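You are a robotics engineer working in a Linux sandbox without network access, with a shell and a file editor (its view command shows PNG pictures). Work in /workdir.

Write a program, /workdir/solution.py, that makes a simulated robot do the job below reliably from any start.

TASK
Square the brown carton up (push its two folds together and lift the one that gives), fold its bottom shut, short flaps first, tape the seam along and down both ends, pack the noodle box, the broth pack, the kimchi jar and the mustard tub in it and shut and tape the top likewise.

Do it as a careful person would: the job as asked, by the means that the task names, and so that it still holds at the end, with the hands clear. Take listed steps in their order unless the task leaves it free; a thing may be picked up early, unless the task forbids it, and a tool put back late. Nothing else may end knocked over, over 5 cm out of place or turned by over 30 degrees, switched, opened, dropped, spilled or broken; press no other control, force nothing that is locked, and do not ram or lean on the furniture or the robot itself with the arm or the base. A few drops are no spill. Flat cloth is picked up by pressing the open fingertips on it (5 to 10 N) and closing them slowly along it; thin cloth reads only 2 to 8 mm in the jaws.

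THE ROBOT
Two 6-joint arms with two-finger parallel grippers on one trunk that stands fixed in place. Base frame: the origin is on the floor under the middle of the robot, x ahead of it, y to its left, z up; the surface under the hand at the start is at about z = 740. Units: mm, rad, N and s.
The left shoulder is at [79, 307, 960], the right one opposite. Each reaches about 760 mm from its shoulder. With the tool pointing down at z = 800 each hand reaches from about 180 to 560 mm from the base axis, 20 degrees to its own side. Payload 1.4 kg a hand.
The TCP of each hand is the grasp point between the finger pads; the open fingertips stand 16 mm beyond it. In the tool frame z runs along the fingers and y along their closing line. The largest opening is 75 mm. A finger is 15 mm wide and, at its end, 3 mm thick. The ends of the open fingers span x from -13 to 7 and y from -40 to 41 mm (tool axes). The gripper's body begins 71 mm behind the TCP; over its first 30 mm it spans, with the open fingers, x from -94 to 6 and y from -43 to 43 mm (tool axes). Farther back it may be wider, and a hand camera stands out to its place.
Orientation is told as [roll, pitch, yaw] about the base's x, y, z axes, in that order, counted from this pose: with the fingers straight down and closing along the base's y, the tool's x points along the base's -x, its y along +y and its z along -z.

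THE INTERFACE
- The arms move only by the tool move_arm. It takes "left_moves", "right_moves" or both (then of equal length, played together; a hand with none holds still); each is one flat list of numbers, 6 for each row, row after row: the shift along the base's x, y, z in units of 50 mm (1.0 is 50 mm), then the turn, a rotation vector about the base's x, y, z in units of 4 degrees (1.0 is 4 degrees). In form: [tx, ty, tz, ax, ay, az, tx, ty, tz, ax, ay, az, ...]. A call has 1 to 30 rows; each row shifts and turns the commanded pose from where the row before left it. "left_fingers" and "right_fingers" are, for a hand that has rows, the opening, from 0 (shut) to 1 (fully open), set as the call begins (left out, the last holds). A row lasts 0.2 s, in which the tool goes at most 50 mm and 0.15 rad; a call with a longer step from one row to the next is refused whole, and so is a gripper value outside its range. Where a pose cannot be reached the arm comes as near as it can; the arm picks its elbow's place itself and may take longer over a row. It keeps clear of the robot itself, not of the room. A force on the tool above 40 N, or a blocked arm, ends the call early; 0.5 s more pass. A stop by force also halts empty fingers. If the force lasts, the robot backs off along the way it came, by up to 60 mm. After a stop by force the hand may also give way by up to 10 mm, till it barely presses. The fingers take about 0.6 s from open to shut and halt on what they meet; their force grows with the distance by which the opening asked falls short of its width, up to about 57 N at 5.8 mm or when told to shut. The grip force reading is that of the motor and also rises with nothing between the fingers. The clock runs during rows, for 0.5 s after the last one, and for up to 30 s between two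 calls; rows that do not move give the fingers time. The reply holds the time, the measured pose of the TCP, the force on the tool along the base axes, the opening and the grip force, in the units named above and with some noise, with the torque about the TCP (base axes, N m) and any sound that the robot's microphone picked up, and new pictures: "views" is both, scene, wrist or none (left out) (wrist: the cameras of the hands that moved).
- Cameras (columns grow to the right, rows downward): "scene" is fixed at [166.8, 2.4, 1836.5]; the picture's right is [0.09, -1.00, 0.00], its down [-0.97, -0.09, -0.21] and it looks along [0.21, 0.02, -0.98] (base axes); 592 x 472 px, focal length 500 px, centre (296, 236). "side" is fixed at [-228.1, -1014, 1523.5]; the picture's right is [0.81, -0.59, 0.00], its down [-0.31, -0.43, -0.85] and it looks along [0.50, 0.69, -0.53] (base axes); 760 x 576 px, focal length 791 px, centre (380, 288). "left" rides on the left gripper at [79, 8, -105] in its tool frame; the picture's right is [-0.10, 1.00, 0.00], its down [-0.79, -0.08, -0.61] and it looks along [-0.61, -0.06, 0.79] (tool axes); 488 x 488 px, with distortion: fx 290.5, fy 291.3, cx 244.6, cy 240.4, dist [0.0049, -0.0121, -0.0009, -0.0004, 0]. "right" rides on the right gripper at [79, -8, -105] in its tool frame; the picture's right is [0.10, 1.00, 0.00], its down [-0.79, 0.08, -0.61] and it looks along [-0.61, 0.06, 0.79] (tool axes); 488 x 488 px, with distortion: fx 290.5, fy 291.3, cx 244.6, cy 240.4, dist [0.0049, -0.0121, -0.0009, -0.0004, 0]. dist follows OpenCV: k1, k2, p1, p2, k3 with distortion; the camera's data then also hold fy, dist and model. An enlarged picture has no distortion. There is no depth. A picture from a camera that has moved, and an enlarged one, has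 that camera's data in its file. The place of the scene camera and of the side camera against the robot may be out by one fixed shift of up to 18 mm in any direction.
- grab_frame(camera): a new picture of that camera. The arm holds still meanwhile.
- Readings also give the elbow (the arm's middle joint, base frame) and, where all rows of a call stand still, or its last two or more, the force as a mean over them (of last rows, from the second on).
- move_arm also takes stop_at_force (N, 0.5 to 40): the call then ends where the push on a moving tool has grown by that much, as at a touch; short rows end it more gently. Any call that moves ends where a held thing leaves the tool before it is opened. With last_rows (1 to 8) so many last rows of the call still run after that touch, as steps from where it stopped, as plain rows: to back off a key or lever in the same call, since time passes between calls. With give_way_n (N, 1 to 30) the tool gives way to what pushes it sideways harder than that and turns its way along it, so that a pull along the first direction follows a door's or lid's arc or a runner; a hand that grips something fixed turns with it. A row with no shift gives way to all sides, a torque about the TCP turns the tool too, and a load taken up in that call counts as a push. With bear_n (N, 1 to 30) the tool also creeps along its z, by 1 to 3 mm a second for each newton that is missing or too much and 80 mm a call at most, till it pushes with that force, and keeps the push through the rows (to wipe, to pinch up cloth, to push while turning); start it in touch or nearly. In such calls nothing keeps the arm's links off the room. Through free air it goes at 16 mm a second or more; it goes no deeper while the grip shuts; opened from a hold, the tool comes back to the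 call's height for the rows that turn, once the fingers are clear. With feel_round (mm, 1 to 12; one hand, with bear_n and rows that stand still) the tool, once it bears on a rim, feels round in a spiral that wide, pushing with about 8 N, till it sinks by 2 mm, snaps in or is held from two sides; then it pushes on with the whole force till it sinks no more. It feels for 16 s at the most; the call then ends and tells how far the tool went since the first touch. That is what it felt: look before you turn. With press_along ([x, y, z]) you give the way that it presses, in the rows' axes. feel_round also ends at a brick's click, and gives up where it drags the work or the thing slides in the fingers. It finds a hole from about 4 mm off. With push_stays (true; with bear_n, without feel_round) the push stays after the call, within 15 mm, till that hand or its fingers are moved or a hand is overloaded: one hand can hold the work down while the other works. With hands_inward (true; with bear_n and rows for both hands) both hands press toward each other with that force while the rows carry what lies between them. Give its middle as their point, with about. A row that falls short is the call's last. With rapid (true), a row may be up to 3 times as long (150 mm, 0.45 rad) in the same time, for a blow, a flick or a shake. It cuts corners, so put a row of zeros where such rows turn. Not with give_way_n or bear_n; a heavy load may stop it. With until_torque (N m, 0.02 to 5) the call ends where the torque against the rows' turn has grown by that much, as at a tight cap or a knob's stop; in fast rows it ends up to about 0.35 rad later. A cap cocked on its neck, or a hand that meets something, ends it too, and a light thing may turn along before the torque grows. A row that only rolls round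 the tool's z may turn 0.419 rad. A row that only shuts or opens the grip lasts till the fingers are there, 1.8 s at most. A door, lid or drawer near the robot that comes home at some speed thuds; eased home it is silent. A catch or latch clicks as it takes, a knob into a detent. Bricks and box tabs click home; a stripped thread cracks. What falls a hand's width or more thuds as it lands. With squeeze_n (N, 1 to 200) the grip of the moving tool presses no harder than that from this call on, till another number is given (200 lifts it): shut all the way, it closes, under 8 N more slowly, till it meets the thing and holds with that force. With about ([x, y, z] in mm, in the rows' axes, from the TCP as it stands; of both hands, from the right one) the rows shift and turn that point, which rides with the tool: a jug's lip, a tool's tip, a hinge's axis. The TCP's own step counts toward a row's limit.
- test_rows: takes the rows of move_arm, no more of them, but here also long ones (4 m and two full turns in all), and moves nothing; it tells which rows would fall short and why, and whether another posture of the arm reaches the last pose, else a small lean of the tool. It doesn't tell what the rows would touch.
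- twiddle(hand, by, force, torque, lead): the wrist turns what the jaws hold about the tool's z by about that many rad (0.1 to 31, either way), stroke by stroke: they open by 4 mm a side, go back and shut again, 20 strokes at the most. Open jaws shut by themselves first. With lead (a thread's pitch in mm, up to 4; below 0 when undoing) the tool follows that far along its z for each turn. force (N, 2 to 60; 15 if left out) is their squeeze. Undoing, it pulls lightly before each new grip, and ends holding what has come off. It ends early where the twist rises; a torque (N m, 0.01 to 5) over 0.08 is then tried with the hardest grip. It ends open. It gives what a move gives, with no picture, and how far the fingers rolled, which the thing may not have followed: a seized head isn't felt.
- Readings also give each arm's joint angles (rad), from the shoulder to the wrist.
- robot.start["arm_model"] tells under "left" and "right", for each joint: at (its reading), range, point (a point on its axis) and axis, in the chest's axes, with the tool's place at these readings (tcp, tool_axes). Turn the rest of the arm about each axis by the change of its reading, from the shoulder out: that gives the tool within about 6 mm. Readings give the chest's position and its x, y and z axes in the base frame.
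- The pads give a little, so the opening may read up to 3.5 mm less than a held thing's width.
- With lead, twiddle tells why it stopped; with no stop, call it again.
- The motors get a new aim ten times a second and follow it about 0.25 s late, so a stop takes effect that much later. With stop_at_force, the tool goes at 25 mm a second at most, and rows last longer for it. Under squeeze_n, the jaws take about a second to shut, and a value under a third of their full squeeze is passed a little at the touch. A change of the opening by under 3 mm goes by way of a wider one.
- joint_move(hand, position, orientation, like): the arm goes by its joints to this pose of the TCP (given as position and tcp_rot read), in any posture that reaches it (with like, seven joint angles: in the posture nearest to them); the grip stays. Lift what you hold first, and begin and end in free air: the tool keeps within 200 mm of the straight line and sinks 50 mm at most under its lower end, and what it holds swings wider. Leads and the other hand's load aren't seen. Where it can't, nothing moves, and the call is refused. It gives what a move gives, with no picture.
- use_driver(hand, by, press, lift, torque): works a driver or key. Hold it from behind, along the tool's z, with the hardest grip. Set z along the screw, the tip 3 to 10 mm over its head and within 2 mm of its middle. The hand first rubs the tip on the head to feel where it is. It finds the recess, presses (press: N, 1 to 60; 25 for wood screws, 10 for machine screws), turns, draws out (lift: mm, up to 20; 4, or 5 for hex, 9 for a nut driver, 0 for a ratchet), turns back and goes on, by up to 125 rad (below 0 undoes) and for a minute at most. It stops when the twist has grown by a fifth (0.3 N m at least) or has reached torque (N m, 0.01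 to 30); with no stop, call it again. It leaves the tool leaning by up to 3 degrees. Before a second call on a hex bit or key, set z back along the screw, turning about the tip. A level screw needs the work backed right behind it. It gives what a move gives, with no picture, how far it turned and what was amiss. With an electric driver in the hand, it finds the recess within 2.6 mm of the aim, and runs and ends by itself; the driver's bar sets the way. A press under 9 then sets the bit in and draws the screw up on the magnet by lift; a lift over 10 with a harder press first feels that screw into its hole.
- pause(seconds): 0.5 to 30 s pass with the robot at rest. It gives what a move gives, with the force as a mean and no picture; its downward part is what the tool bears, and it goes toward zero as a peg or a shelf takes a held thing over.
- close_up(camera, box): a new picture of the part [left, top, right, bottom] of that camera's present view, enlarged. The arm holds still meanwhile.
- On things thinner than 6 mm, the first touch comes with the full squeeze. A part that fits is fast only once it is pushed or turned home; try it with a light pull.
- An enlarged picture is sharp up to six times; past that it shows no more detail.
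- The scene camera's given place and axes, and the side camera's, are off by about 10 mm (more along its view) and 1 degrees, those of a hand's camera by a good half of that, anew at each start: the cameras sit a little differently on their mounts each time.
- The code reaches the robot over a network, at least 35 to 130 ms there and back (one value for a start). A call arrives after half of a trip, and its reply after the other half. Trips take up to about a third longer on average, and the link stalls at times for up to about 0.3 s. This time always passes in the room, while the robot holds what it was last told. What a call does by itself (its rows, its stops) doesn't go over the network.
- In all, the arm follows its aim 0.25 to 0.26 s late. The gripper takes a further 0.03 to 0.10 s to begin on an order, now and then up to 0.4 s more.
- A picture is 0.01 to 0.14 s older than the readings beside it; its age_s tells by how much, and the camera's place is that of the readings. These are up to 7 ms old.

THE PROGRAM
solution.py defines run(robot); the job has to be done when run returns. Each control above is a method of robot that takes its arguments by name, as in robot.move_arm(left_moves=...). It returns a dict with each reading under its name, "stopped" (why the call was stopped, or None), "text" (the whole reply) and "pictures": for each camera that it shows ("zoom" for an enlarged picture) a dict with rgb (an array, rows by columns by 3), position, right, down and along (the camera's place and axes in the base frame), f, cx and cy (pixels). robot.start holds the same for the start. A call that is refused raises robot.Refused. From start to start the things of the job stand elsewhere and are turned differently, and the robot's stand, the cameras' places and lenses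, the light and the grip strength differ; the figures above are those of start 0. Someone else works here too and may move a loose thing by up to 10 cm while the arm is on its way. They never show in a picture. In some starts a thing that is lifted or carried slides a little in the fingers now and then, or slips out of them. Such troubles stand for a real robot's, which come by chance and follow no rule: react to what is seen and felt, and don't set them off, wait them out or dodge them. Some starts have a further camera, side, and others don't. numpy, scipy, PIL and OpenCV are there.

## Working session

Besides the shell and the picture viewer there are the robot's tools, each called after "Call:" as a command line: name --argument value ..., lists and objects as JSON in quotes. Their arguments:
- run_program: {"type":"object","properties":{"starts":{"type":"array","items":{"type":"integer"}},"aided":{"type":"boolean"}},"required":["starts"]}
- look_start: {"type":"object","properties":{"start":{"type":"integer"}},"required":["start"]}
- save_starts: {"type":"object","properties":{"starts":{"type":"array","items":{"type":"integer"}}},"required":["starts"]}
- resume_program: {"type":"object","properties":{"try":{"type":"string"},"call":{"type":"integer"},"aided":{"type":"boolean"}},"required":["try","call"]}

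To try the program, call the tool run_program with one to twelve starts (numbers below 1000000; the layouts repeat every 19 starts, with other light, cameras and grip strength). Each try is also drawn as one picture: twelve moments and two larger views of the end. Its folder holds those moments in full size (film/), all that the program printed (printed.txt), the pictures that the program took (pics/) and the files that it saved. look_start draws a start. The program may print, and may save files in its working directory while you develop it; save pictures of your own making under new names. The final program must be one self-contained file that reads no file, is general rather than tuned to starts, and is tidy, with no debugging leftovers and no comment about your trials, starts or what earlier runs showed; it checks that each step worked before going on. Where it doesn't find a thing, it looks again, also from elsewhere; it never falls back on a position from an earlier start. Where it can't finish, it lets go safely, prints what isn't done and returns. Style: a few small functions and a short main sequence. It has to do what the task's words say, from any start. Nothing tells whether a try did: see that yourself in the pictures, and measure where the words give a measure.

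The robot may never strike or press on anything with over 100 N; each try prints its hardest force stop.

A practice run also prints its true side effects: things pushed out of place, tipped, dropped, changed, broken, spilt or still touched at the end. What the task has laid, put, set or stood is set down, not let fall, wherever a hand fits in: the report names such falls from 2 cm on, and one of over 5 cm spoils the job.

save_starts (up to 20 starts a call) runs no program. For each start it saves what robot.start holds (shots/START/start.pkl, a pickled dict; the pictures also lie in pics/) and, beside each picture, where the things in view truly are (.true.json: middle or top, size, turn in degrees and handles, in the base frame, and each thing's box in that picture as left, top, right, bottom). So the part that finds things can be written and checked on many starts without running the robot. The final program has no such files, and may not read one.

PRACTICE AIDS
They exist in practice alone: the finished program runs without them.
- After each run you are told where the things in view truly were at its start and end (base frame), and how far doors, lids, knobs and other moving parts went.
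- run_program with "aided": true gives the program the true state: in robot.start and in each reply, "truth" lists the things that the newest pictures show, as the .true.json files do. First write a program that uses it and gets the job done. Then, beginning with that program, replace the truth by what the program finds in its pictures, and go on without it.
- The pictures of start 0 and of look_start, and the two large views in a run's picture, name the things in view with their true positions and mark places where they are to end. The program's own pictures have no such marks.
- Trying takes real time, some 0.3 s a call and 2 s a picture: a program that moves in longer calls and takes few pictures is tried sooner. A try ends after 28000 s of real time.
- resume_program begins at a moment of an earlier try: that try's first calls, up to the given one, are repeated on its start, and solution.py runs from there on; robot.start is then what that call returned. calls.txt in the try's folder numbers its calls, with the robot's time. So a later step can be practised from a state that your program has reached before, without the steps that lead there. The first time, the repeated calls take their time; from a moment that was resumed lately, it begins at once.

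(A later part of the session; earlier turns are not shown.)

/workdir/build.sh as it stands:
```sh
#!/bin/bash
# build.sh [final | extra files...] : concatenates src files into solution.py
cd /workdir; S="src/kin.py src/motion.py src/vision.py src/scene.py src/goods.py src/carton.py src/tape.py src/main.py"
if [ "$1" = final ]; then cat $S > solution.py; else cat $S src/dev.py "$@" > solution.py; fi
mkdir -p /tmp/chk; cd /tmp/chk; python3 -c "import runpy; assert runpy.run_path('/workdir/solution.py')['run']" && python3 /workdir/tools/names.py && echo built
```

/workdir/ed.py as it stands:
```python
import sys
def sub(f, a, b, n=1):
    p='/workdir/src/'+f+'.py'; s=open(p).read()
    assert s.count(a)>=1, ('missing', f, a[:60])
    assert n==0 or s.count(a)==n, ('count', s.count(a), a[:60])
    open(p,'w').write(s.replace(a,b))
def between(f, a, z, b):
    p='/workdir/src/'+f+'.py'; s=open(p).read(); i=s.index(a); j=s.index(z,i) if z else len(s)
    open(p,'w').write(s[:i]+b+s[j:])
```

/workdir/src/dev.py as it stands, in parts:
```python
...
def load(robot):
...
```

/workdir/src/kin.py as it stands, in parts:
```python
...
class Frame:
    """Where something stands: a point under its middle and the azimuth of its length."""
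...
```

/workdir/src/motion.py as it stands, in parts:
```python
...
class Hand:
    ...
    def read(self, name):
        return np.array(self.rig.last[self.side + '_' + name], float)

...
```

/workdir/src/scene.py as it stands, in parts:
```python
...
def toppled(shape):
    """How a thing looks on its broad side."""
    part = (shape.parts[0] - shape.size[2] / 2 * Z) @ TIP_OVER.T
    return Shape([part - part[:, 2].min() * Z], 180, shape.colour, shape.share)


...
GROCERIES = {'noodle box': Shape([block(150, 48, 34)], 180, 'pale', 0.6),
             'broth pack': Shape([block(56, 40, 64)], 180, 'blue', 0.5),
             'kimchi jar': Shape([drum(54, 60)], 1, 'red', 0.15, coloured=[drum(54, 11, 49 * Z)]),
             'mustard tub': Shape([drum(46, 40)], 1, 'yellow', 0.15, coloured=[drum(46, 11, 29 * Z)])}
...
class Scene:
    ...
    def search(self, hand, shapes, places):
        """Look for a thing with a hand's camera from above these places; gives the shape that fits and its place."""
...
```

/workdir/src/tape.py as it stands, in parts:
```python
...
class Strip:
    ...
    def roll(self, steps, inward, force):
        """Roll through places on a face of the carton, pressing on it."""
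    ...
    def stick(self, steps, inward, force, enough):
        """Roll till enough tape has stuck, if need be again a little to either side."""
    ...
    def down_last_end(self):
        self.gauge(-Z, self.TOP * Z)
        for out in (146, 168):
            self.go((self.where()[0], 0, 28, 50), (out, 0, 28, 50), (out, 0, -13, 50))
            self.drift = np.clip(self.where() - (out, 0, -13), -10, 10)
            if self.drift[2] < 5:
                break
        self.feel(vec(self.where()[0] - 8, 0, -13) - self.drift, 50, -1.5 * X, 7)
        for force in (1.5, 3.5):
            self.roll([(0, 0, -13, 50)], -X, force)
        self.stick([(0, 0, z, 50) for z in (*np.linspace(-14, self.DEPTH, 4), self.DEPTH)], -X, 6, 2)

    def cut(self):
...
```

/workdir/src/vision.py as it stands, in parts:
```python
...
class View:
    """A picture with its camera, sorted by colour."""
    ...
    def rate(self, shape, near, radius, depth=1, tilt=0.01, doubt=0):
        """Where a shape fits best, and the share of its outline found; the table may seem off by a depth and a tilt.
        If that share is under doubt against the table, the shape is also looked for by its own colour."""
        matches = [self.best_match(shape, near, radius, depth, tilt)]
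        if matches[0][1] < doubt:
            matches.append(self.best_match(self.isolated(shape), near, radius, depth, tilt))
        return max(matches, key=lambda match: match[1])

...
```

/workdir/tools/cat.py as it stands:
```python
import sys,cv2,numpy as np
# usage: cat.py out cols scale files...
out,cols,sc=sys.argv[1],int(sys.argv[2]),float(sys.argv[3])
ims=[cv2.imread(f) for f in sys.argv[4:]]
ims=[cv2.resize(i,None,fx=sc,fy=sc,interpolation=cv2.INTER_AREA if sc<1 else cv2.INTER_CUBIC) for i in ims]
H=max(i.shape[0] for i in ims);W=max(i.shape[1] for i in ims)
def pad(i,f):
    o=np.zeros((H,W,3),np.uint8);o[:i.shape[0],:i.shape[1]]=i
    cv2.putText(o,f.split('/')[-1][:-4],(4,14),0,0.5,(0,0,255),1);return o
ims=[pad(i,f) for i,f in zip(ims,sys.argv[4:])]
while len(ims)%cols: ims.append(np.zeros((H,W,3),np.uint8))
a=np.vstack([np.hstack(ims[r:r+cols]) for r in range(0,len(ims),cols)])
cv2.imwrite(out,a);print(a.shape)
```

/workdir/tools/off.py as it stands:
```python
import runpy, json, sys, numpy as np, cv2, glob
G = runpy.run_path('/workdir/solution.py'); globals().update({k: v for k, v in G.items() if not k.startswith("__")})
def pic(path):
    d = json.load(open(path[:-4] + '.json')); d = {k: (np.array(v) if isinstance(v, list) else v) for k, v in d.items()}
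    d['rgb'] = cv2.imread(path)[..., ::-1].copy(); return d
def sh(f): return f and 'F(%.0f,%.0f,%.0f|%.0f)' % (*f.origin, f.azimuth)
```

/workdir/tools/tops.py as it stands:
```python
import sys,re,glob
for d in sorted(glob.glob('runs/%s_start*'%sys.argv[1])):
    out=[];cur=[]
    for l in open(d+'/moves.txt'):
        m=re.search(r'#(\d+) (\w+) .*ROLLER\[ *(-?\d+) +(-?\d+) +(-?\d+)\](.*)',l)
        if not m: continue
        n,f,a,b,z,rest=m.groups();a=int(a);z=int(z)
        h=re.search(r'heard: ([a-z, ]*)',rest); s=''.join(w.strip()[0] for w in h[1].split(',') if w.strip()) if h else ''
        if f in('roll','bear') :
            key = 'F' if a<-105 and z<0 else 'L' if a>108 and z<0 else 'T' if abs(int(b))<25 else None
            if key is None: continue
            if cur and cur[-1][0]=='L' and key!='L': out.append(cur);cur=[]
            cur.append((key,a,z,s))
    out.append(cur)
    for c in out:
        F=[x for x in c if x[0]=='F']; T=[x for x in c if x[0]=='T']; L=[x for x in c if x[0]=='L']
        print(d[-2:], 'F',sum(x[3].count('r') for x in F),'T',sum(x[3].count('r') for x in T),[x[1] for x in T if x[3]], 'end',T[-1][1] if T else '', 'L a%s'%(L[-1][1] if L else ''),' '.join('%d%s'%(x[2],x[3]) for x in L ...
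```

View /workdir/runs/088_start124/film.png

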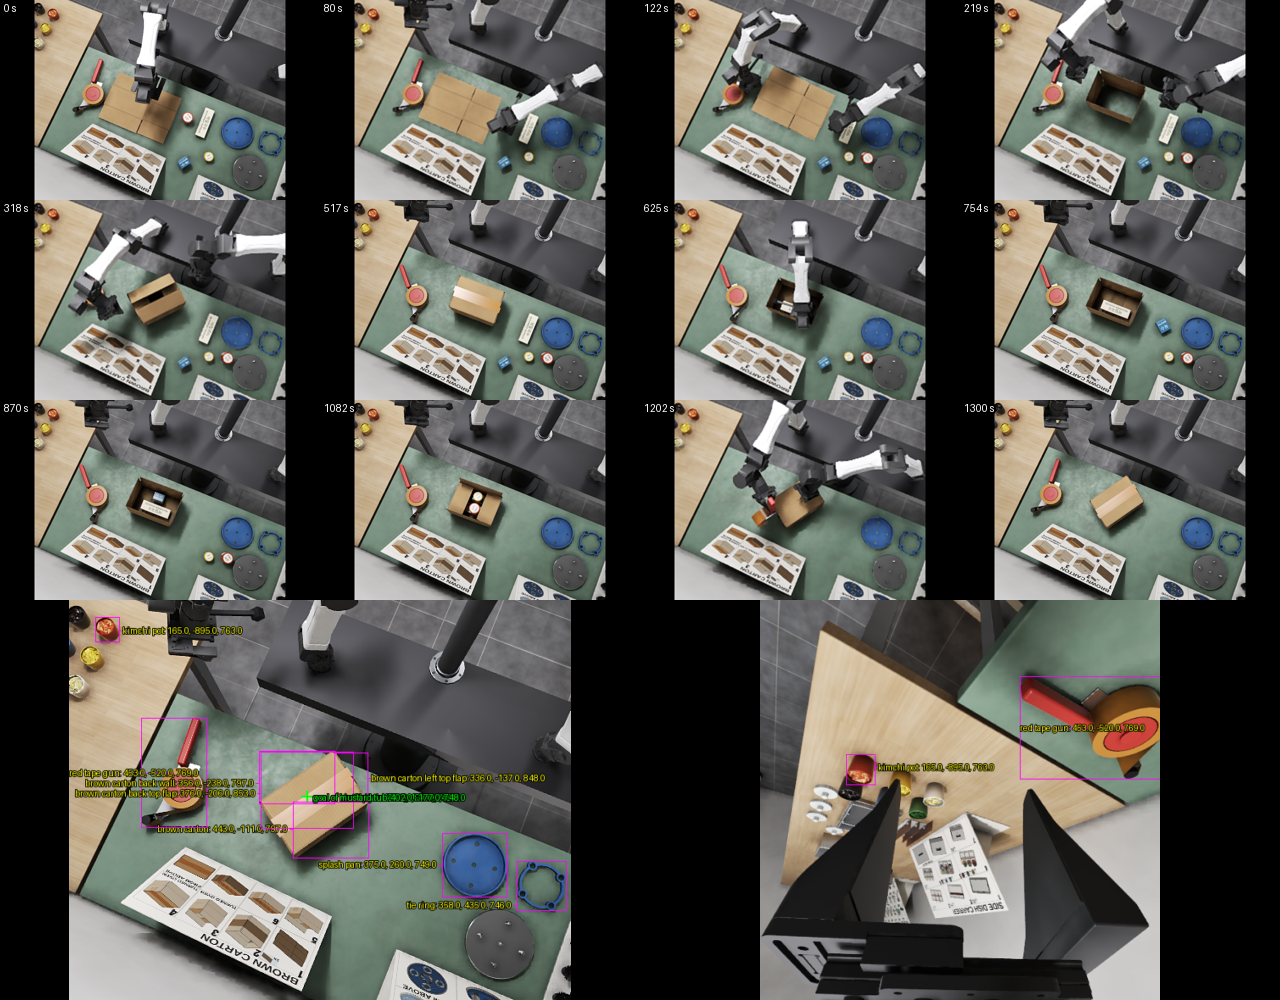

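```bash
cd /workdir && cat > tools/tapes.py <<'E'
import sys, glob, os, json, numpy as np, cv2
tiles = []
for run in sorted(glob.glob('/workdir/runs/%s_start*' % sys.argv[1])):
    grabs = [float(l.split()[1]) for l in open(run + '/calls.txt') if 'grab_frame' in l]
    pics = [p for p in sorted(glob.glob(run + '/pics/*.png')) if not os.path.basename(p).startswith('000')]
    assert len(pics) == len(grabs)
    after = [p for p, t0, t1 in zip(pics[1:], grabs, grabs[1:]) if t1 - t0 > 95 and 'scene' in p]
    row = []
    for p in after[-2:]:
        d = json.load(open(p[:-4] + '.json')); im = cv2.imread(p)
        v = (np.array([405, -150, 860]) - d['position']) @ np.column_stack([d[k] for k in ('right', 'down', 'along')])
        c = (d['f'] * v[:2] / v[2] + (d['cx'], d['cy']))
        t = cv2.resize(cv2.getRectSubPix(im, (230, 230), tuple(map(float, c))), (322, 322), interpolation=cv2.INTER_CUBIC)
        cv2.putText(t, run.split('start')[1] + ' ' + os.path.basename(p)[:3] + ' n%d' % len(after), (3, 14), 0, 0.5, (0, 0, 255), 1); row.append(t)
    tiles += row + [np.zeros((322, 322, 3), np.uint8)] * (2 - len(row))
tiles += [tiles[0] * 0] * (-len(tiles) % 6)
cv2.imwrite('/workdir/view/a.png', np.vstack([np.hstack(tiles[k:k + 6]) for k in range(0, len(tiles), 6)]))
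E
python3 tools/tapes.py 088; python3 tools/tops.py 087 | cut -c1-150 | head -30; ls runs/087_start112/*.jpg | tail -8
```

```text
01 F 0 T 14 [-104, -104, -104, -95, -92, -43, -30, -14, 0, 27, 40, 55, 81, 96] end 96 L a124 -11r -25r -36r -47s
01 F 0 T 14 [-105, -104, -104, -92, -58, -45, -29, -14, 14, 27, 42, 67, 80, 96] end 96 L a124 -13r -24r -48r -48s
02 F 3 T 10 [-76, -58, -46, -29, -14, 14, 29, 42, 68, 82] end 96 L a125 -12r -25r -48r -47s
02 F 3 T 9 [-79, -58, -15, 0, 16, 42, 57, 81, 96] end 96 L a133 -13r -24r -48r -45s
06 F 3 T 10 [-79, -58, -43, -29, -14, 16, 29, 54, 67, 81] end 98 L a126 -12r -25r -48r -47s
06 F 3 T 10 [-94, -79, -59, -27, 2, 15, 42, 54, 82, 95] end 95 L a133 -9r -25r -37r -46s
07 F 3 T 10 [-77, -59, -43, -29, -14, 14, 31, 42, 66, 81] end 96 L a122 -12r -25r -37r -46s
07 F 3 T 11 [-96, -77, -58, -43, -27, 1, 15, 43, 54, 67, 97] end 97 L a130 -13r -25r -37r -46s
08 F 3 T 12 [-96, -78, -58, -45, -29, -11, 1, 28, 41, 53, 81, 96] end 96 L a113 -13r -24r -36r -48s
08 F 3 T 11 [-78, -58, -43, -30, -13, 14, 28, 41, 66, 81, 96] end 96 L a116 -12r -37r -48s
09 F 3 T 11 [-80, -59, -45, -29, -12, 16, 27, 54, 65, 80, 98] end 98 L a111 -13r -17r -37r -46s
09 F 3 T 11 [-93, -77, -59, -45, -28, -13, 13, 40, 54, 67, 98] end 98 L a124 -12r -24r -47r -46s
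10 F 3 T 10 [-77, -59, -44, -29, -13, 16, 31, 57, 67, 96] end 96 L a130 -11r -24r -48r -46s
10 F 3 T 11 [-99, -78, -58, -44, -12, 0, 14, 42, 56, 79, 96] end 96 L a134 -13r -25r -48r -46s
11 F 3 T 10 [-79, -59, -44, -27, 1, 16, 42, 56, 80, 95] end 95 L a132 -13r -25r -48r -45s
11 F 3 T 11 [-96, -78, -58, -43, -28, 1, 15, 42, 55, 82, 96] end 96 L a138 -12r -25r -48r -45s
12 F 3 T 10 [-76, -60, -44, -28, 1, 15, 27, 55, 67, 96] end 96 L a127 -12r -25r -37r -46s
12 F 3 T 10 [-76, -56, -45, -13, 2, 14, 43, 55, 80, 97] end 97 L a132 -12r -25r -48r -46s
13 F 3 T 9 [-76, -57, -44, -11, 3, 17, 41, 65, 95] end 95 L a145 -14r
13 F 3 T 10 [116, -94, -78, -57, -43, -27, -11, 55, 82, 98] end 98 L a139 -11r -36r -48r -45s
13 F 3 T 10 [-100, -79, -60, -42, -12, 4, 30, 55, 79, 94] end 94 L a155 -10r -45s
08 F 3 T 11 [-94, -100, -80, -61, -14, 1, 29, 40, 65, 83, 99] end 99 L a144 -11r -26r -47r -45s
08 F 3 T 9 [-77, -56, -43, -10, 2, 29, 54, 79, 96] end 96 L a153 -23r -47r -45s
95 F 3 T 9 [-79, -60, -29, -12, 16, 28, 57, 70, 95] end 95 L a125 -12r -25r -37r -47s
95 F 3 T 11 [-95, -79, -60, -44, -10, 2, 14, 42, 55, 81, 96] end 96 L a131 -14r -25r -48r -47s
runs/087_start112/s53_red.jpg
runs/087_start112/s54_red.jpg
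runs/087_start112/s55_box.jpg
runs/087_start112/s56_endl.jpg
runs/087_start112/s57_red.jpg
runs/087_start112/s58_red.jpg
runs/087_start112/s59_red.jpg
runs/087_start112/s60_red.jpg
```

View /workdir/view/a.png

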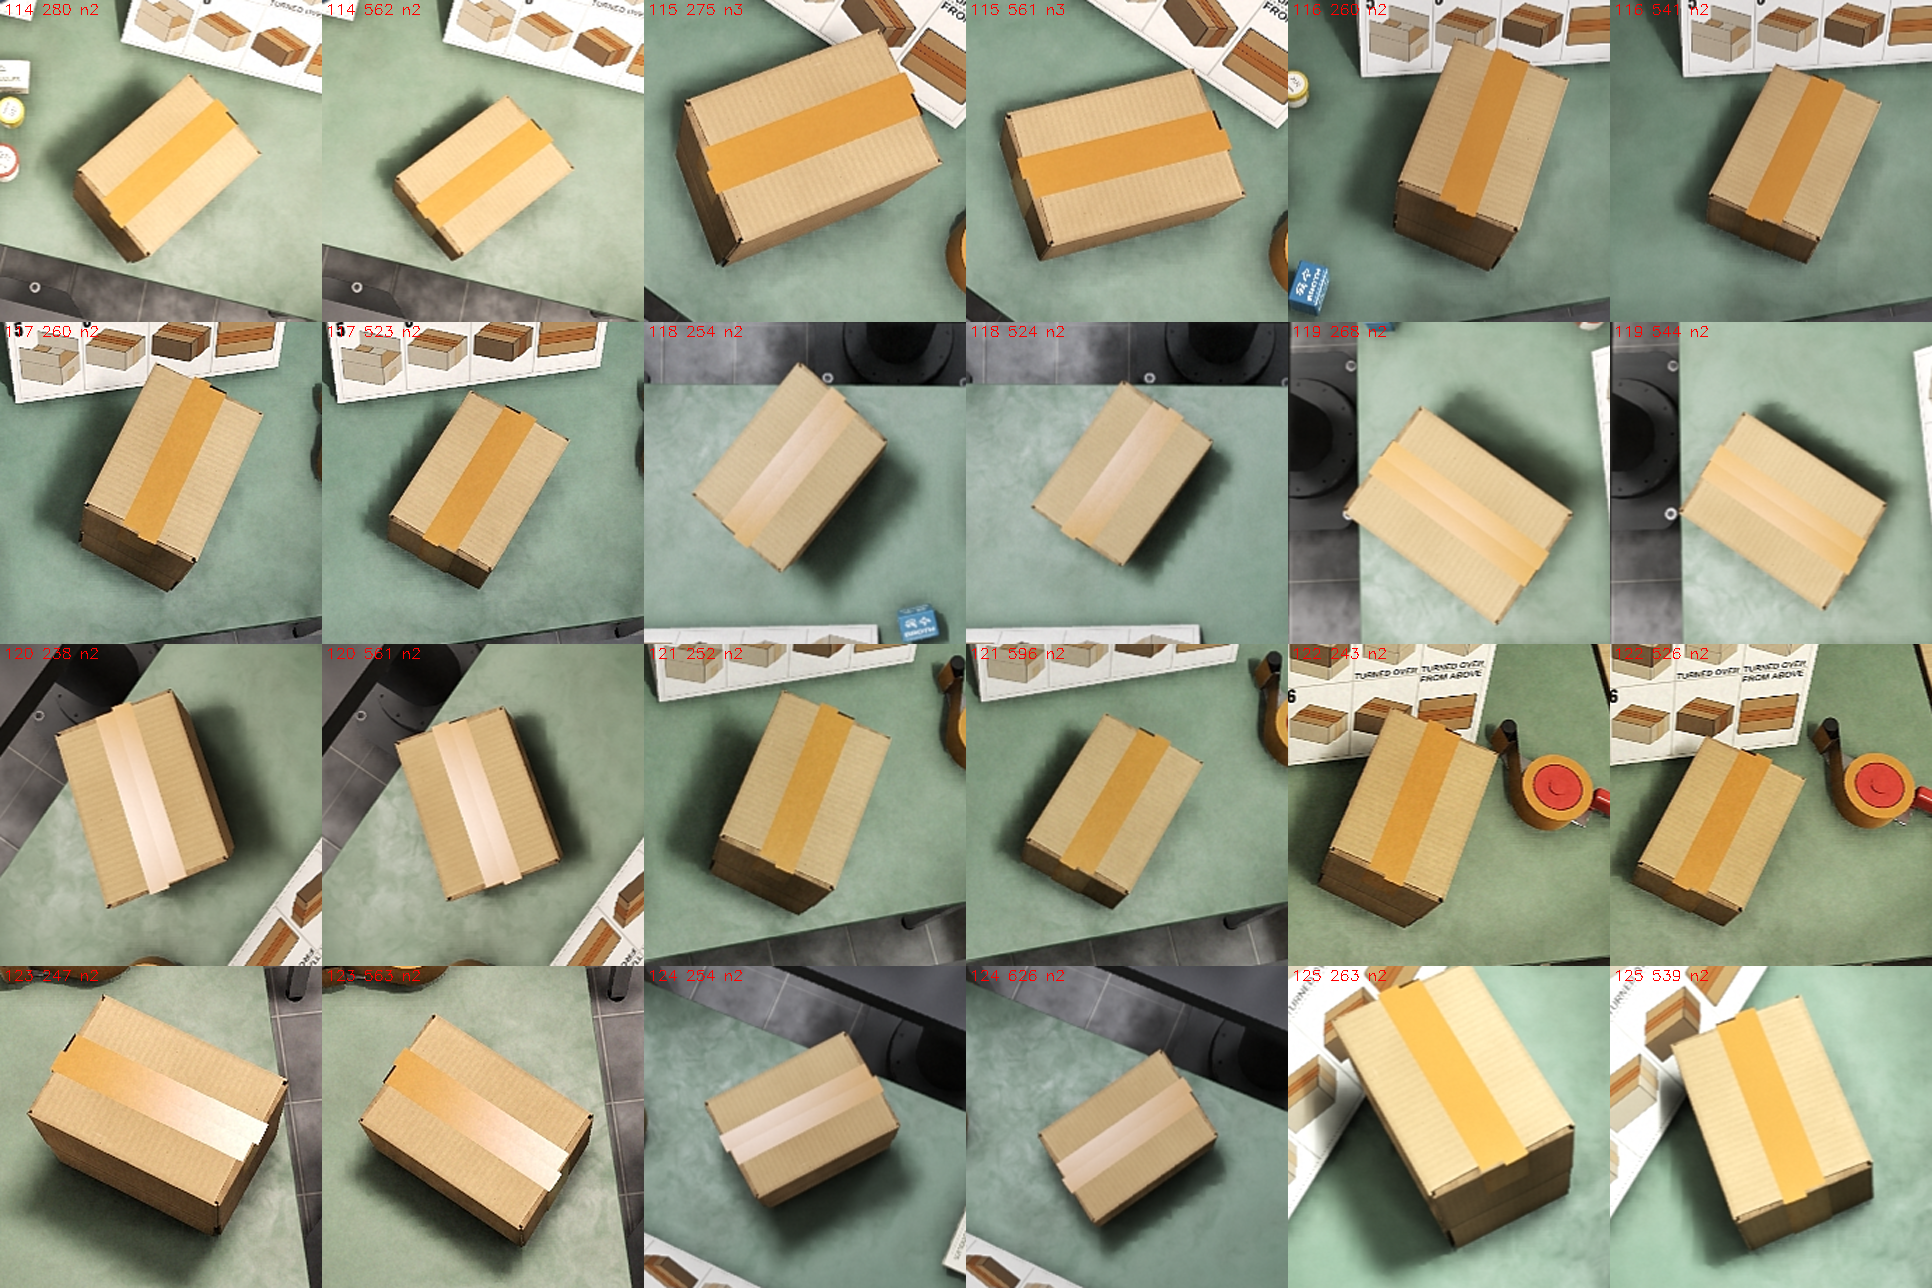

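```bash
cd /workdir && grep -n "ROLLER" runs/087_start113/moves.txt | tail -32 | sed 's/tip\[[^]]*\]//g; s/BOX.*//' | cut -c1-190; echo; grep -n "ROLLER" runs/087_start113/moves.txt | awk -F: '$1>150 && $1<185' | sed 's/tip\[[^]]*\]//g; s/BOX.*//' | cut -c1-190; ls runs/087_start*/*end*.jpg
```

```text
470:1132#549 roll r  F[ 1 -0  3] w22 ROLLER[53  3  1]  
471:1134#550 go r  F[-1 -0 -5] w22 ROLLER[27 -6 13]  
472:1135#551 roll r  F[-0  1  2] w22 ROLLER[30 -2  9]  heard: rip 
473:1136#552 roll r  F[-0 -0  5] w22 ROLLER[27 -5  9]  
474:1137#553 roll r  F[1 1 2] w22 ROLLER[40  3  6]  
475:1138#554 roll r  F[-0 -1  4] w22 ROLLER[55  4  2]  heard: rip 
477:1143#556 roll r  F[-1 -1  4] w22 ROLLER[61  6 -2]  
478:1144#557 roll r  F[-0 -1  3] w22 ROLLER[79  1 -4]  heard: rip 
479:1145#558 roll r  F[ 0 -1  3] w22 ROLLER[94 -0 -7]  heard: rip 
480:1146#559 gauge r  F[-1  1 -0] w22 ROLLER[93 -1 -5]  
481:1149#560 go r  F[-1 -0 -2] w22 ROLLER[156  -1 -18]  heard: rip 
482:1150#561 bear r  F[-3  1 -5] w22 ROLLER[154  -3 -18]  
483:1151#562 roll r  F[-0 -1 -5] w22 ROLLER[155   5 -13]  
484:1152#563 roll r  F[-4  3 -5] w22 ROLLER[154   3 -10]  heard: rip 
485:1153#564 roll r  F[-8  4 -4] w22 ROLLER[152   3 -13]  
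486:1154#565 roll r  F[-7  4 -3] w22 ROLLER[153  -1 -24]  
487:1154#566 roll r  F[-7  4 -3] w22 ROLLER[153  -1 -36]  
488:1155#567 roll r  F[-6  3 -1] w22 ROLLER[154  -0 -48]  
489:1156#568 roll r  F[-5  4 -3] w22 ROLLER[154   0 -48]  
490:1157#569 roll r  F[-4  3 -5] w22 ROLLER[155  -3 -47]  
491:1158#570 roll r  F[-7  2 -2] w22 ROLLER[155  -4 -45]  heard: snap 
492:1161#571 go r  F[ 0 -0 -5] w22 ROLLER[156  -4  68]  
496:1172#575 put_down r  F[ 0  1 -6] w22 ROLLER[-55 189 173]  
497:1180#577 _traced_play r  F[-1  1 -5] w22 ROLLER[-259  166   71]  
498:1180#577 put_down r  F[-1  1 -5] w22 ROLLER[-259  166   71]  
499:1182#578 release r  F[ 1  0 -4] w22 ROLLER[-260  169  -65]  
500:1183#579 release r  F[-0  2  0] w22 ROLLER[-260  168  -77]  
501:1184#580 grip r  F[-0 -0  1] w60 ROLLER[-259  169  -79]  
510:1205#594 lay r  F[ 2 -1 -4] w22 ROLLER[ -15  497 -138]  
511:1206#595 release r  F[ 0  0 -4] w22 ROLLER[ -15  498 -139]  
512:1207#596 release r  F[-0  0  1] w22 ROLLER[ -18  499 -153]  
513:1209#597 grip r  F[-1  0  0] w60 ROLLER[ -15  498 -152]  

151:401#180 roll r  F[1 0 3] w22 ROLLER[-57   0  13]  heard: rip 
152:402#181 roll r  F[2 0 3] w22 ROLLER[-44   0  13]  heard: rip 
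153:403#182 roll r  F[ 1 -0  4] w22 ROLLER[-28   0  13]  
154:404#183 roll r  F[1 1 3] w22 ROLLER[-11   1  13]  heard: rip 
155:405#184 roll r  F[2 0 3] w22 ROLLER[ 3  1 12]  heard: rip 
156:406#185 roll r  F[ 0 -0  3] w22 ROLLER[17  2 11]  heard: rip 
157:408#186 roll r  F[1 1 3] w22 ROLLER[27  1  8]  
158:409#187 roll r  F[ 1 -1  2] w22 ROLLER[41  3  5]  heard: rip 
159:410#188 roll r  F[ 0 -1  3] w22 ROLLER[54  3  1]  
161:415#190 roll r  F[-0 -1  3] w22 ROLLER[65  2 -2]  heard: rip 
162:416#191 roll r  F[0 0 2] w22 ROLLER[79  1 -4]  
163:417#192 roll r  F[ 1 -2  2] w22 ROLLER[95 -0 -6]  heard: rip 
164:418#193 gauge r  F[-0 -0 -3] w22 ROLLER[94 -1 -5]  
165:420#194 go r  F[-0  1 -4] w22 ROLLER[150  -0 -15]  
166:421#195 bear r  F[-3  2 -4] w22 ROLLER[146  -4 -17]  
167:422#196 roll r  F[-1 -1 -5] w22 ROLLER[147   1 -13]  
168:423#197 roll r  F[-4  2 -4] w22 ROLLER[145   2 -13]  
169:424#198 roll r  F[-6  5 -4] w22 ROLLER[143   2 -14]  heard: rip 
170:424#199 roll r  F[-7  5 -2] w22 ROLLER[144  -2 -25]  
171:425#200 roll r  F[-6  6 -3] w22 ROLLER[144  -2 -35]  
172:426#201 roll r  F[-5  5 -3] w22 ROLLER[145  -1 -47]  
173:427#202 roll r  F[-5  3 -3] w22 ROLLER[145  -1 -47]  
174:429#203 go r  F[-0  0 -5] w22 ROLLER[161  -2 -17]  heard: rip 
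175:430#204 roll r  F[-1  1 -4] w22 ROLLER[116  24  14]  heard: rip 
176:432#205 go r  F[-0  0 -6] w22 ROLLER[118  22  68]  
180:444#210 put_down r  F[ 0  0 -6] w22 ROLLER[-55 184  97]  heard: snap 
181:453#212 _traced_play r  F[-1  2 -3] w22 ROLLER[-264  126    0]  
182:453#212 put_down r  F[-1  2 -3] w22 ROLLER[-264  126    0]  
183:455#213 release r  F[ 0 -0 -4] w22 ROLLER[-262  128 -138]  
184:456#214 release r  F[-1 -3  7] w22 ROLLER[-263  128 -148]  
runs/087_start106/s58_endl.jpg
runs/087_start106/s59_endr.jpg
runs/087_start109/s104_endl.jpg
runs/087_start109/s105_endr.jpg
runs/087_start112/s56_endl.jpg
runs/087_start208/s53_endl.jpg
runs/087_start208/s54_endr.jpg
```

```bash
cd /workdir && cat > tools/rips.py <<'E'
import sys,re,glob
for d in sorted(glob.glob('runs/%s_start*'%sys.argv[1])):
    if not glob.glob(d+'/moves.txt'): continue
    seq=[]
    for l in open(d+'/moves.txt'):
        m=re.search(r'#(\d+) (\w+) .*ROLLER\[ *(-?\d+) +(-?\d+) +(-?\d+)\](.*)',l)
        h=re.search(r'heard: ([a-z, ]*)',l)
        if not h or not m: continue
        n,f,a,b,z,rest=m.groups();a=int(a);z=int(z)
        for w in h[1].replace(',',' ').split():
            if w=='rip': seq.append(('F' if a<-105 and z<0 else 'L' if a>105 else 'T') + ('g' if f=='go' else '') + (str(z) if a>105 or (a<-105 and z<0) else ''))
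            if w=='snap':
                print(d.split('start')[1], len(seq), ' '.join(x for x in seq if x[0]=='F'), 'T%d'%sum(x[0]=='T' for x in seq), ' '.join(x for x in seq if x[0]=='L'), 'a%d'%a); seq=[]
E
python3 tools/rips.py 087; python3 tools/rips.py 081; python3 tools/cat.py view/a.png 4 0.9 runs/087_start*/*end*.jpg
```

```text
101 17  T14 L-11 L-25 L-36 a124
101 18  T15 L-13 L-24 L-48 a124
102 17 F-49 F-27 F-8 T11 L-12 L-25 L-48 a125
102 16 F-50 F-39 F-19 T10 L-13 L-24 L-48 a133
106 17 F-50 F-39 F-18 T11 L-12 L-25 L-48 a126
106 16 F-47 F-37 F-19 T10 L-9 L-25 L-37 a133
107 17 F-50 F-29 F-17 T11 L-12 L-25 L-37 a122
107 17 F-47 F-37 F-9 T11 L-13 L-25 L-37 a130
108 18 F-48 F-28 F-9 T12 L-13 L-24 L-36 a113
108 17 F-47 F-28 F-9 T12 L-12 L-37 a116
109 18 F-49 F-28 F-17 T12 L-13 L-17 L-37 a111
109 17 F-46 F-37 F-11 T11 L-12 L-24 L-47 a124
110 17 F-50 F-39 F-19 T11 L-11 L-24 L-48 a130
110 17 F-48 F-38 F-18 T11 L-13 L-25 L-48 a134
111 17 F-48 F-38 F-18 T11 L-13 L-25 L-48 a132
111 17 F-48 F-37 F-19 T11 L-12 L-25 L-48 a138
112 17 F-49 F-28 F-8 T11 L-12 L-25 L-37 a127
112 17 F-49 F-28 F-9 T11 L-12 L-25 L-48 a132
113 16 F-48 F-38 F-18 T10 L-14 Lg-17 L14 a-55
113 15 F-50 F-39 F-19 T9 L-11 L-36 L-48 a139
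113 15 F-46 F-38 F-19 T10 Lg-18 L-10 a155
208 17 F-46 F-37 F-18 T11 L-11 L-26 L-47 a144
208 16 F-49 F-36 F-10 T10 Lg-17 L-23 L-47 a153
95 16 F-50 F-39 F-18 T10 L-12 L-25 L-37 a125
95 17 F-47 F-37 F-19 T11 L-14 L-25 L-48 a131
78 17  T15 L-16 L-38 a117
78 16  T14 L-17 L-37 a119
79 17 F-48 F-29 F-8 T11 L-15 L-26 L-49 a134
79 16 F-48 F-36 F-18 T11 L-17 L-49 a136
80 15 F-50 F-30 F-18 T10 L-15 L-37 a124
80 16 F-46 F-38 F-19 T10 L-15 L-16 L-37 a125
81 17 F-46 F-38 F-19 T11 L-15 L-17 L-38 a126
81 1  T1  a-70
81 1 F-54 T0  a-116
81 16 F-51 F-28 F-10 T11 L-17 L-38 a134
82 14  T14  a-56
82 17 F-50 F-28 F-9 T11 L-16 L-15 L-48 a118
82 16  T14 L-16 L-37 a125
83 17 F-50 F-27 F-17 T11 L-15 L-28 L-38 a123
83 14 F-46 F-37 F-9 T11  a131
83 1  T0 L-18 a-59
83 16 F-49 F-37 F-17 T11 L-16 L-37 a126
84 18 F-51 F-39 F-18 T12 L-15 L-15 L-37 a112
84 17 F-47 F-38 F-9 T11 L-15 L-26 L-38 a121
88 17 F-50 F-27 F-18 T11 L-17 L-15 L-38 a121
88 16 F-50 F-29 F-18 T11 L-17 L-37 a128
89 17 F-49 F-29 F-9 T12 L-16 L-37 a113
89 17 F-46 F-28 F-10 T12 L-16 L-38 a116
90 18 F-49 F-28 F-17 T12 L-16 L-19 L-38 a111
90 17 F-47 F-37 F-10 T11 L-16 L-26 L-37 a125
92 17 F-47 F-39 F-18 T11 L-14 L-27 L-48 a130
92 14 F-48 F-38 F-19 T11  a139
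92 1  T0 L-19 a-58
92 16 F-48 F-37 F-19 T10 L-16 L-28 L-38 a129
94 17 F-48 F-39 F-18 T10 Lg-20 L-19 L-25 L-48 a148
94 16 F-46 F-36 F-19 T10 Lg2 L-17 L-48 a154
(1318, 2636, 3)
```

View /workdir/view/a.png

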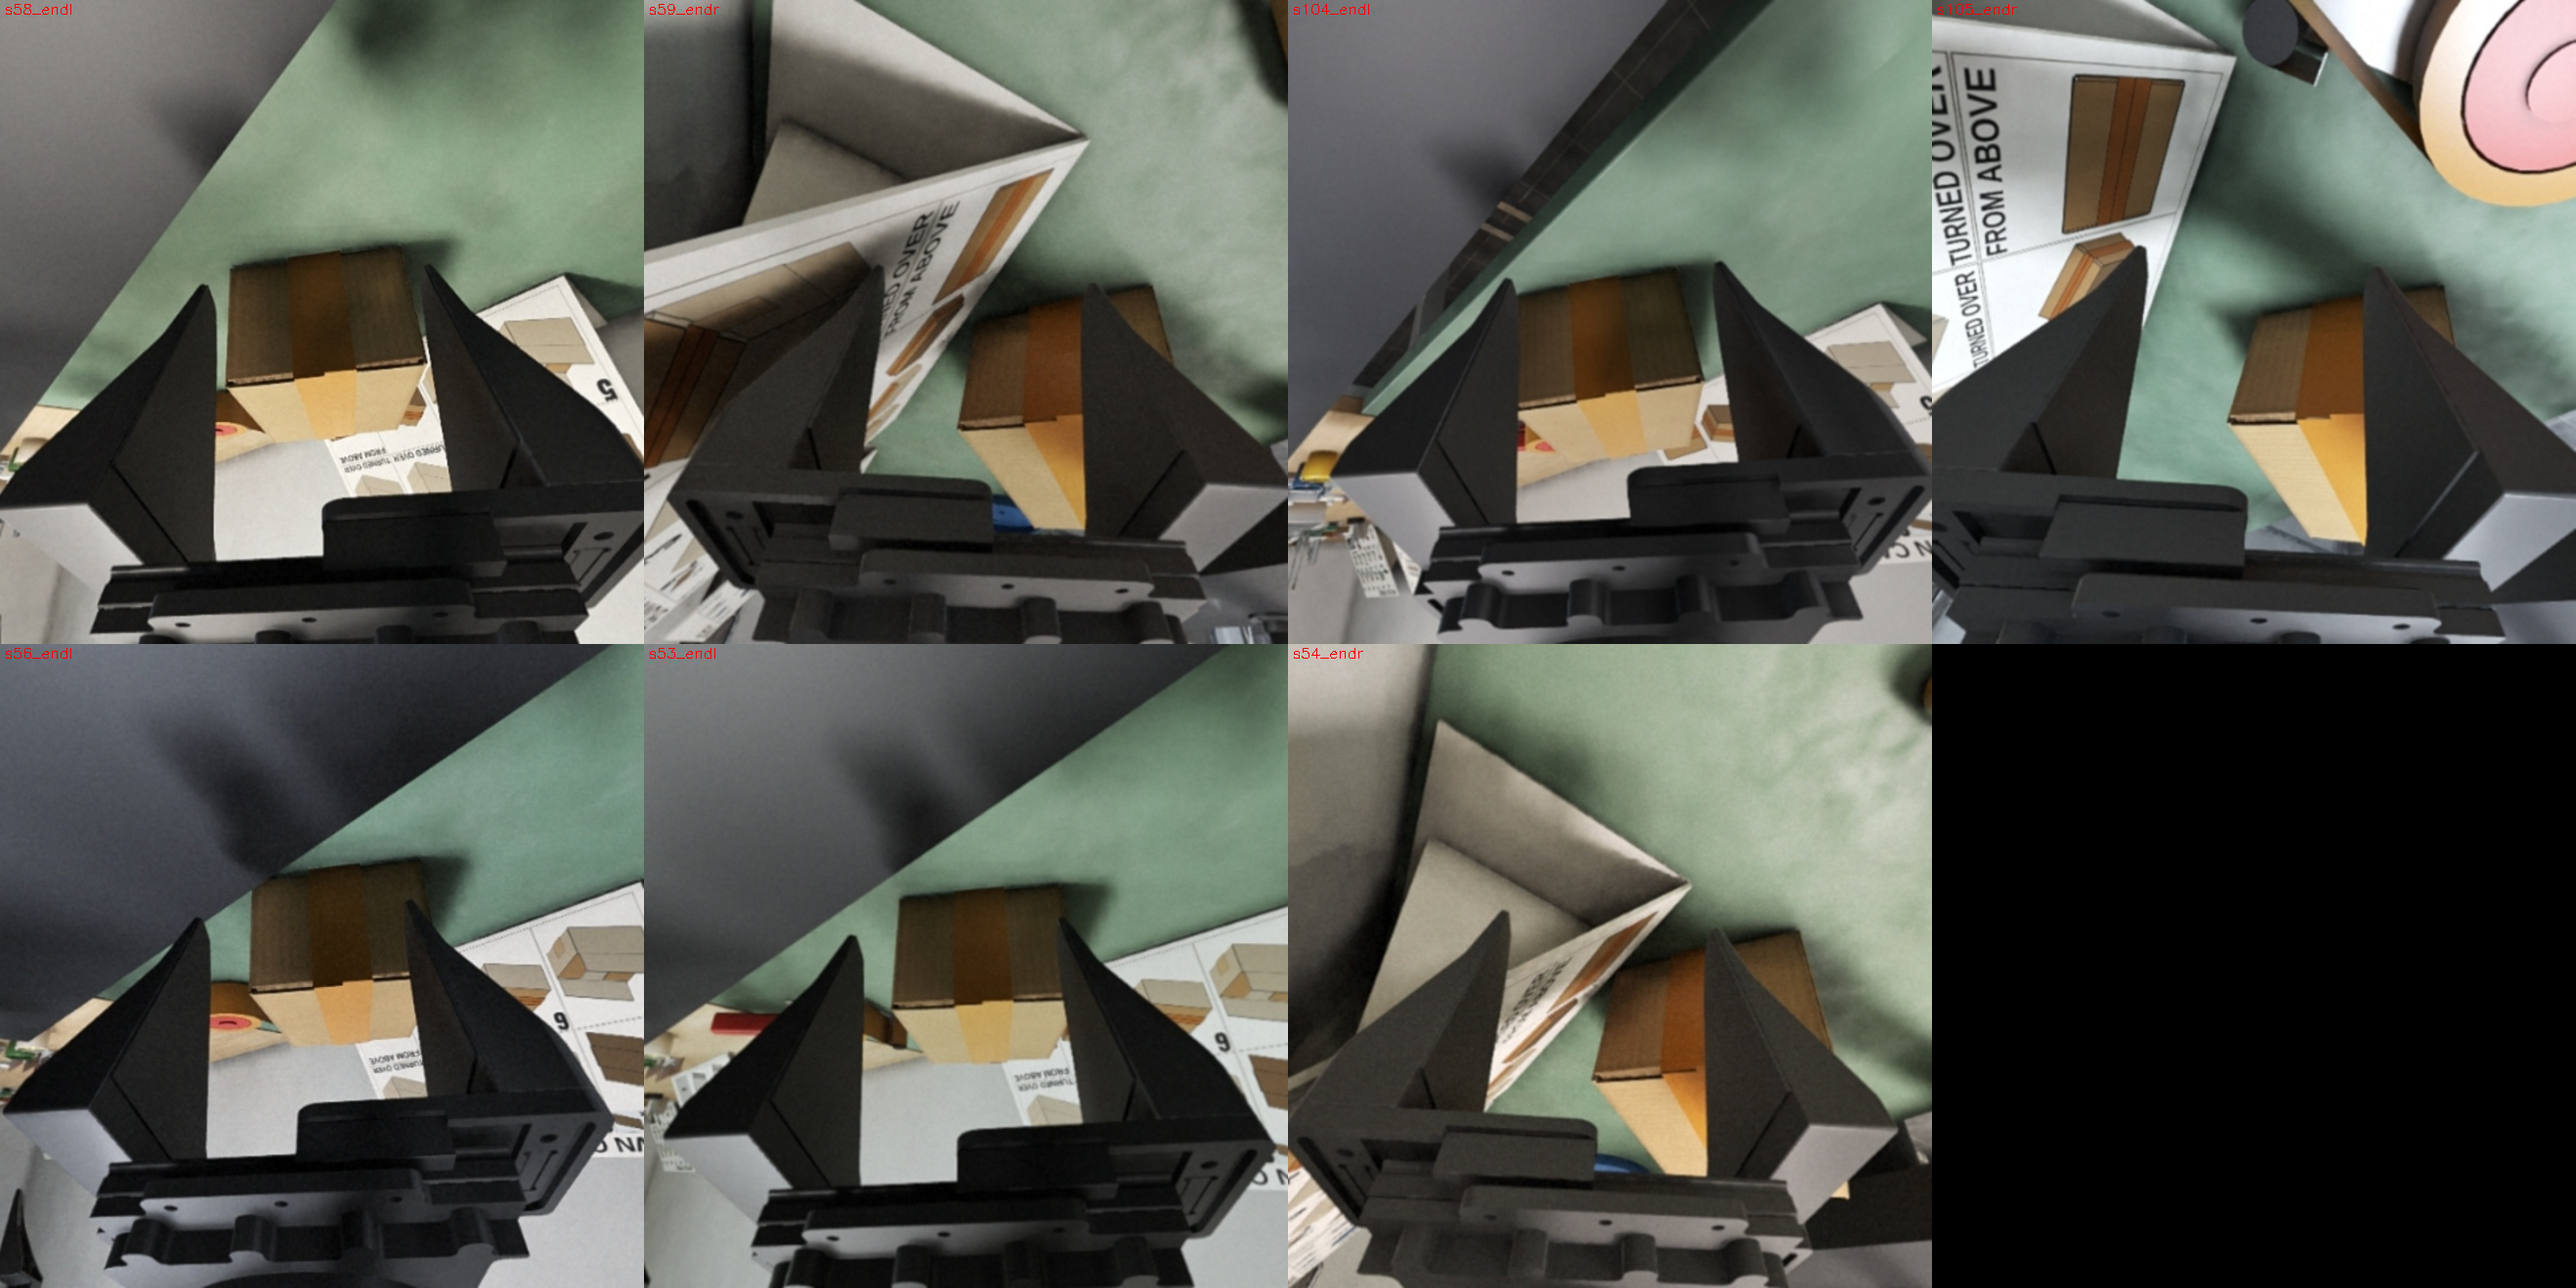

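```bash
cd /workdir && python3 - <<'E'
exec(open('/workdir/ed.py').read())
sub('tape', '''        for force in (1.5, 3.5):
            self.roll([(0, 0, -13, 50)], -X, force)
        self.stick([(0, 0, z, 50) for z in (*np.linspace(-14, self.DEPTH, 4), self.DEPTH)], -X, 6, 2)
''', '''        for force in (1.5, 3.5, 6):
            self.roll([(0, 0, -13, 50)], -X, force)
        self.rips = 0
        self.stick([(0, 0, z, 50) for z in (*np.linspace(-25, self.DEPTH, 3), self.DEPTH)], -X, 6, 1)
''')
E
python3 - <<'E'
import glob, os, subprocess
run='/workdir/runs/088_start124'
grabs = [float(l.split()[1]) for l in open(run + '/calls.txt') if 'grab_frame' in l]
pics = [p for p in sorted(glob.glob(run + '/pics/*.png')) if not os.path.basename(p).startswith('000')]
sel=[(t,p) for t,p in zip(grabs,pics) if 655<t<870]
print([(t,os.path.basename(p)[:-4]) for t,p in sel])
subprocess.run(['python3','tools/cat.py','view/a.png','8','0.45']+[p for t,p in sel][:48])
E
```

```text
(660, 2128, 3)
[(665.8, '337_scene'), (671.9, '339_right'), (673.5, '341_right'), (692.9, '352_scene'), (698.0, '354_left'), (709.7, '358_right'), (711.5, '360_right'), (731.1, '371_scene'), (735.6, '373_left'), (744.2, '376_left'), (754.1, '383_scene'), (761.9, '385_left'), (763.7, '387_left'), (783.5, '397_scene'), (788.0, '399_left'), (793.0, '401_left'), (794.7, '403_left'), (819.5, '415_scene'), (823.8, '417_left'), (836.9, '421_right'), (838.5, '423_right'), (869.6, '437_scene')]
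```

View /workdir/view/a.png

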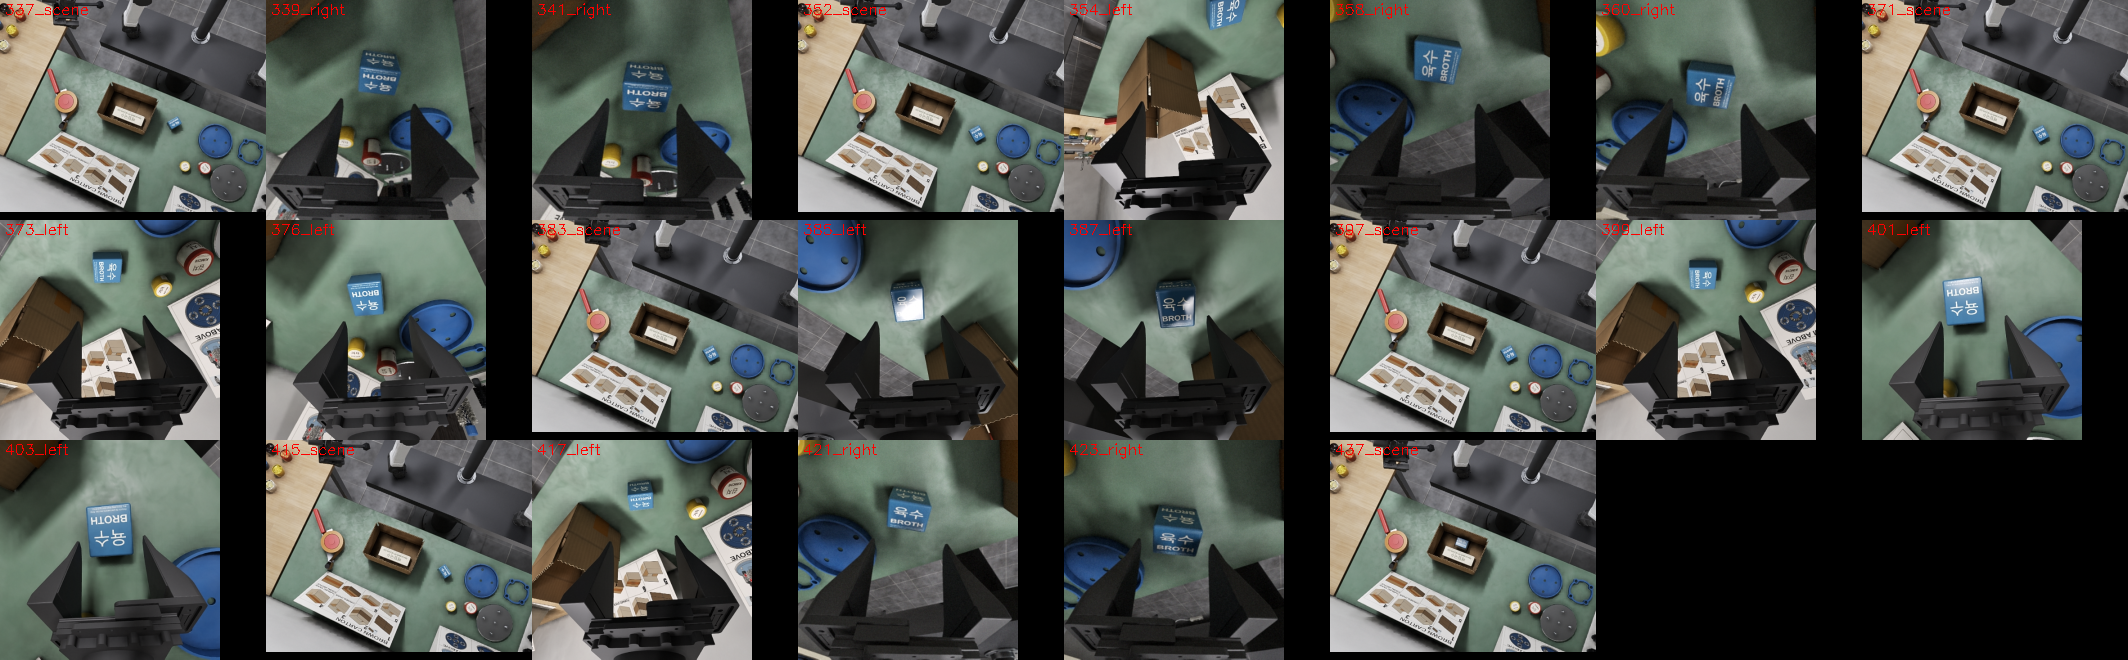

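```bash
cd /workdir && ./build.sh final && cat > /tmp/t4.py <<'E'
exec(open('/workdir/tools/off.py').read())
b = GROCERIES['broth pack']
for n in ('354_left', '358_right', '360_right', '373_left', '376_left', '385_left', '387_left', '399_left', '401_left', '403_left', '417_left', '421_right', '423_right'):
    v = View(pic('/workdir/runs/088_start124/pics/%s.png' % n)); near = Frame(400, 70)
    print(n, [('%s %.2f' % (sh(f), s), '%s %.2f' % (sh(g), t)) for shape in (b, toppled(b)) for f, s in [v.rate(shape, near, 200, 25, 3, doubt=0.5)] for g, t in [v.rate(shape, near, 200, 8, 3, doubt=0.75)]])
E
python3 /tmp/t4.py; grep -h -B3 -A3 "toppled\|wrist.*lying" runs/08[17]_*/log.txt | head -20; grep -n "search\|def _rate\|rate" src/dev.py | head
```

```text
built
354_left [('F(395,85,733|53) 0.74', 'F(392,85,738|54) 0.72'), ('F(408,84,730|53) 0.74', 'F(404,85,735|54) 0.71')]
358_right [('F(414,85,754|-130) 1.06', 'F(413,86,753|-130) 1.05'), ('F(409,90,751|50) 1.17', 'F(409,90,749|50) 1.15')]
360_right [('F(415,84,748|50) 0.97', 'F(414,85,747|50) 0.95'), ('F(407,91,749|-130) 1.11', 'F(407,92,748|-130) 1.12')]
373_left [('F(399,91,749|52) 1.17', 'F(401,89,744|53) 1.09'), ('F(410,82,735|-127) 1.18', 'F(409,83,737|-127) 1.17')]
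376_left [('F(405,84,748|-35) 0.72', 'F(407,86,743|-35) 0.77'), ('F(414,95,731|53) 1.09', 'F(413,95,733|53) 1.10')]
385_left [('F(427,111,767|53) 0.59', 'F(418,103,747|52) 0.46'), ('F(402,82,732|53) 0.92', 'F(402,83,734|53) 0.88')]
387_left [('F(406,89,730|143) 0.76', 'F(407,92,735|-33) 0.76'), ('F(402,81,729|53) 1.10', 'F(403,81,730|53) 1.01')]
399_left [('F(399,91,744|53) 1.03', 'F(400,90,742|53) 1.08'), ('F(410,82,733|-127) 1.20', 'F(409,83,737|-127) 1.11')]
401_left [('F(423,104,766|53) 0.71', 'F(422,92,743|52) 0.82'), ('F(418,87,738|53) 1.16', 'F(418,87,738|54) 1.17')]
403_left [('F(423,98,758|53) 0.69', 'F(412,81,718|144) 0.71'), ('F(418,88,737|53) 1.04', 'F(418,88,737|53) 1.04')]
417_left [('F(404,78,736|-123) 1.14', 'F(403,79,738|-122) 1.10'), ('F(413,71,727|-122) 1.06', 'F(410,73,734|-121) 0.87')]
421_right [('F(402,83,748|54) 0.83', 'F(401,83,747|55) 0.83'), ('F(390,93,732|53) 0.77', 'F(390,91,737|51) 0.79')]
423_right [('F(400,83,747|54) 1.22', 'F(399,83,747|54) 1.25'), ('F(394,86,754|53) 0.99', 'F(393,86,752|53) 1.04')]
102:_rate = View.rate
103:def _view_rate(self, shape, *a, **k):
104:    f, support = _rate(self, shape, *a, **k)
111:View.rate = _view_rate
```

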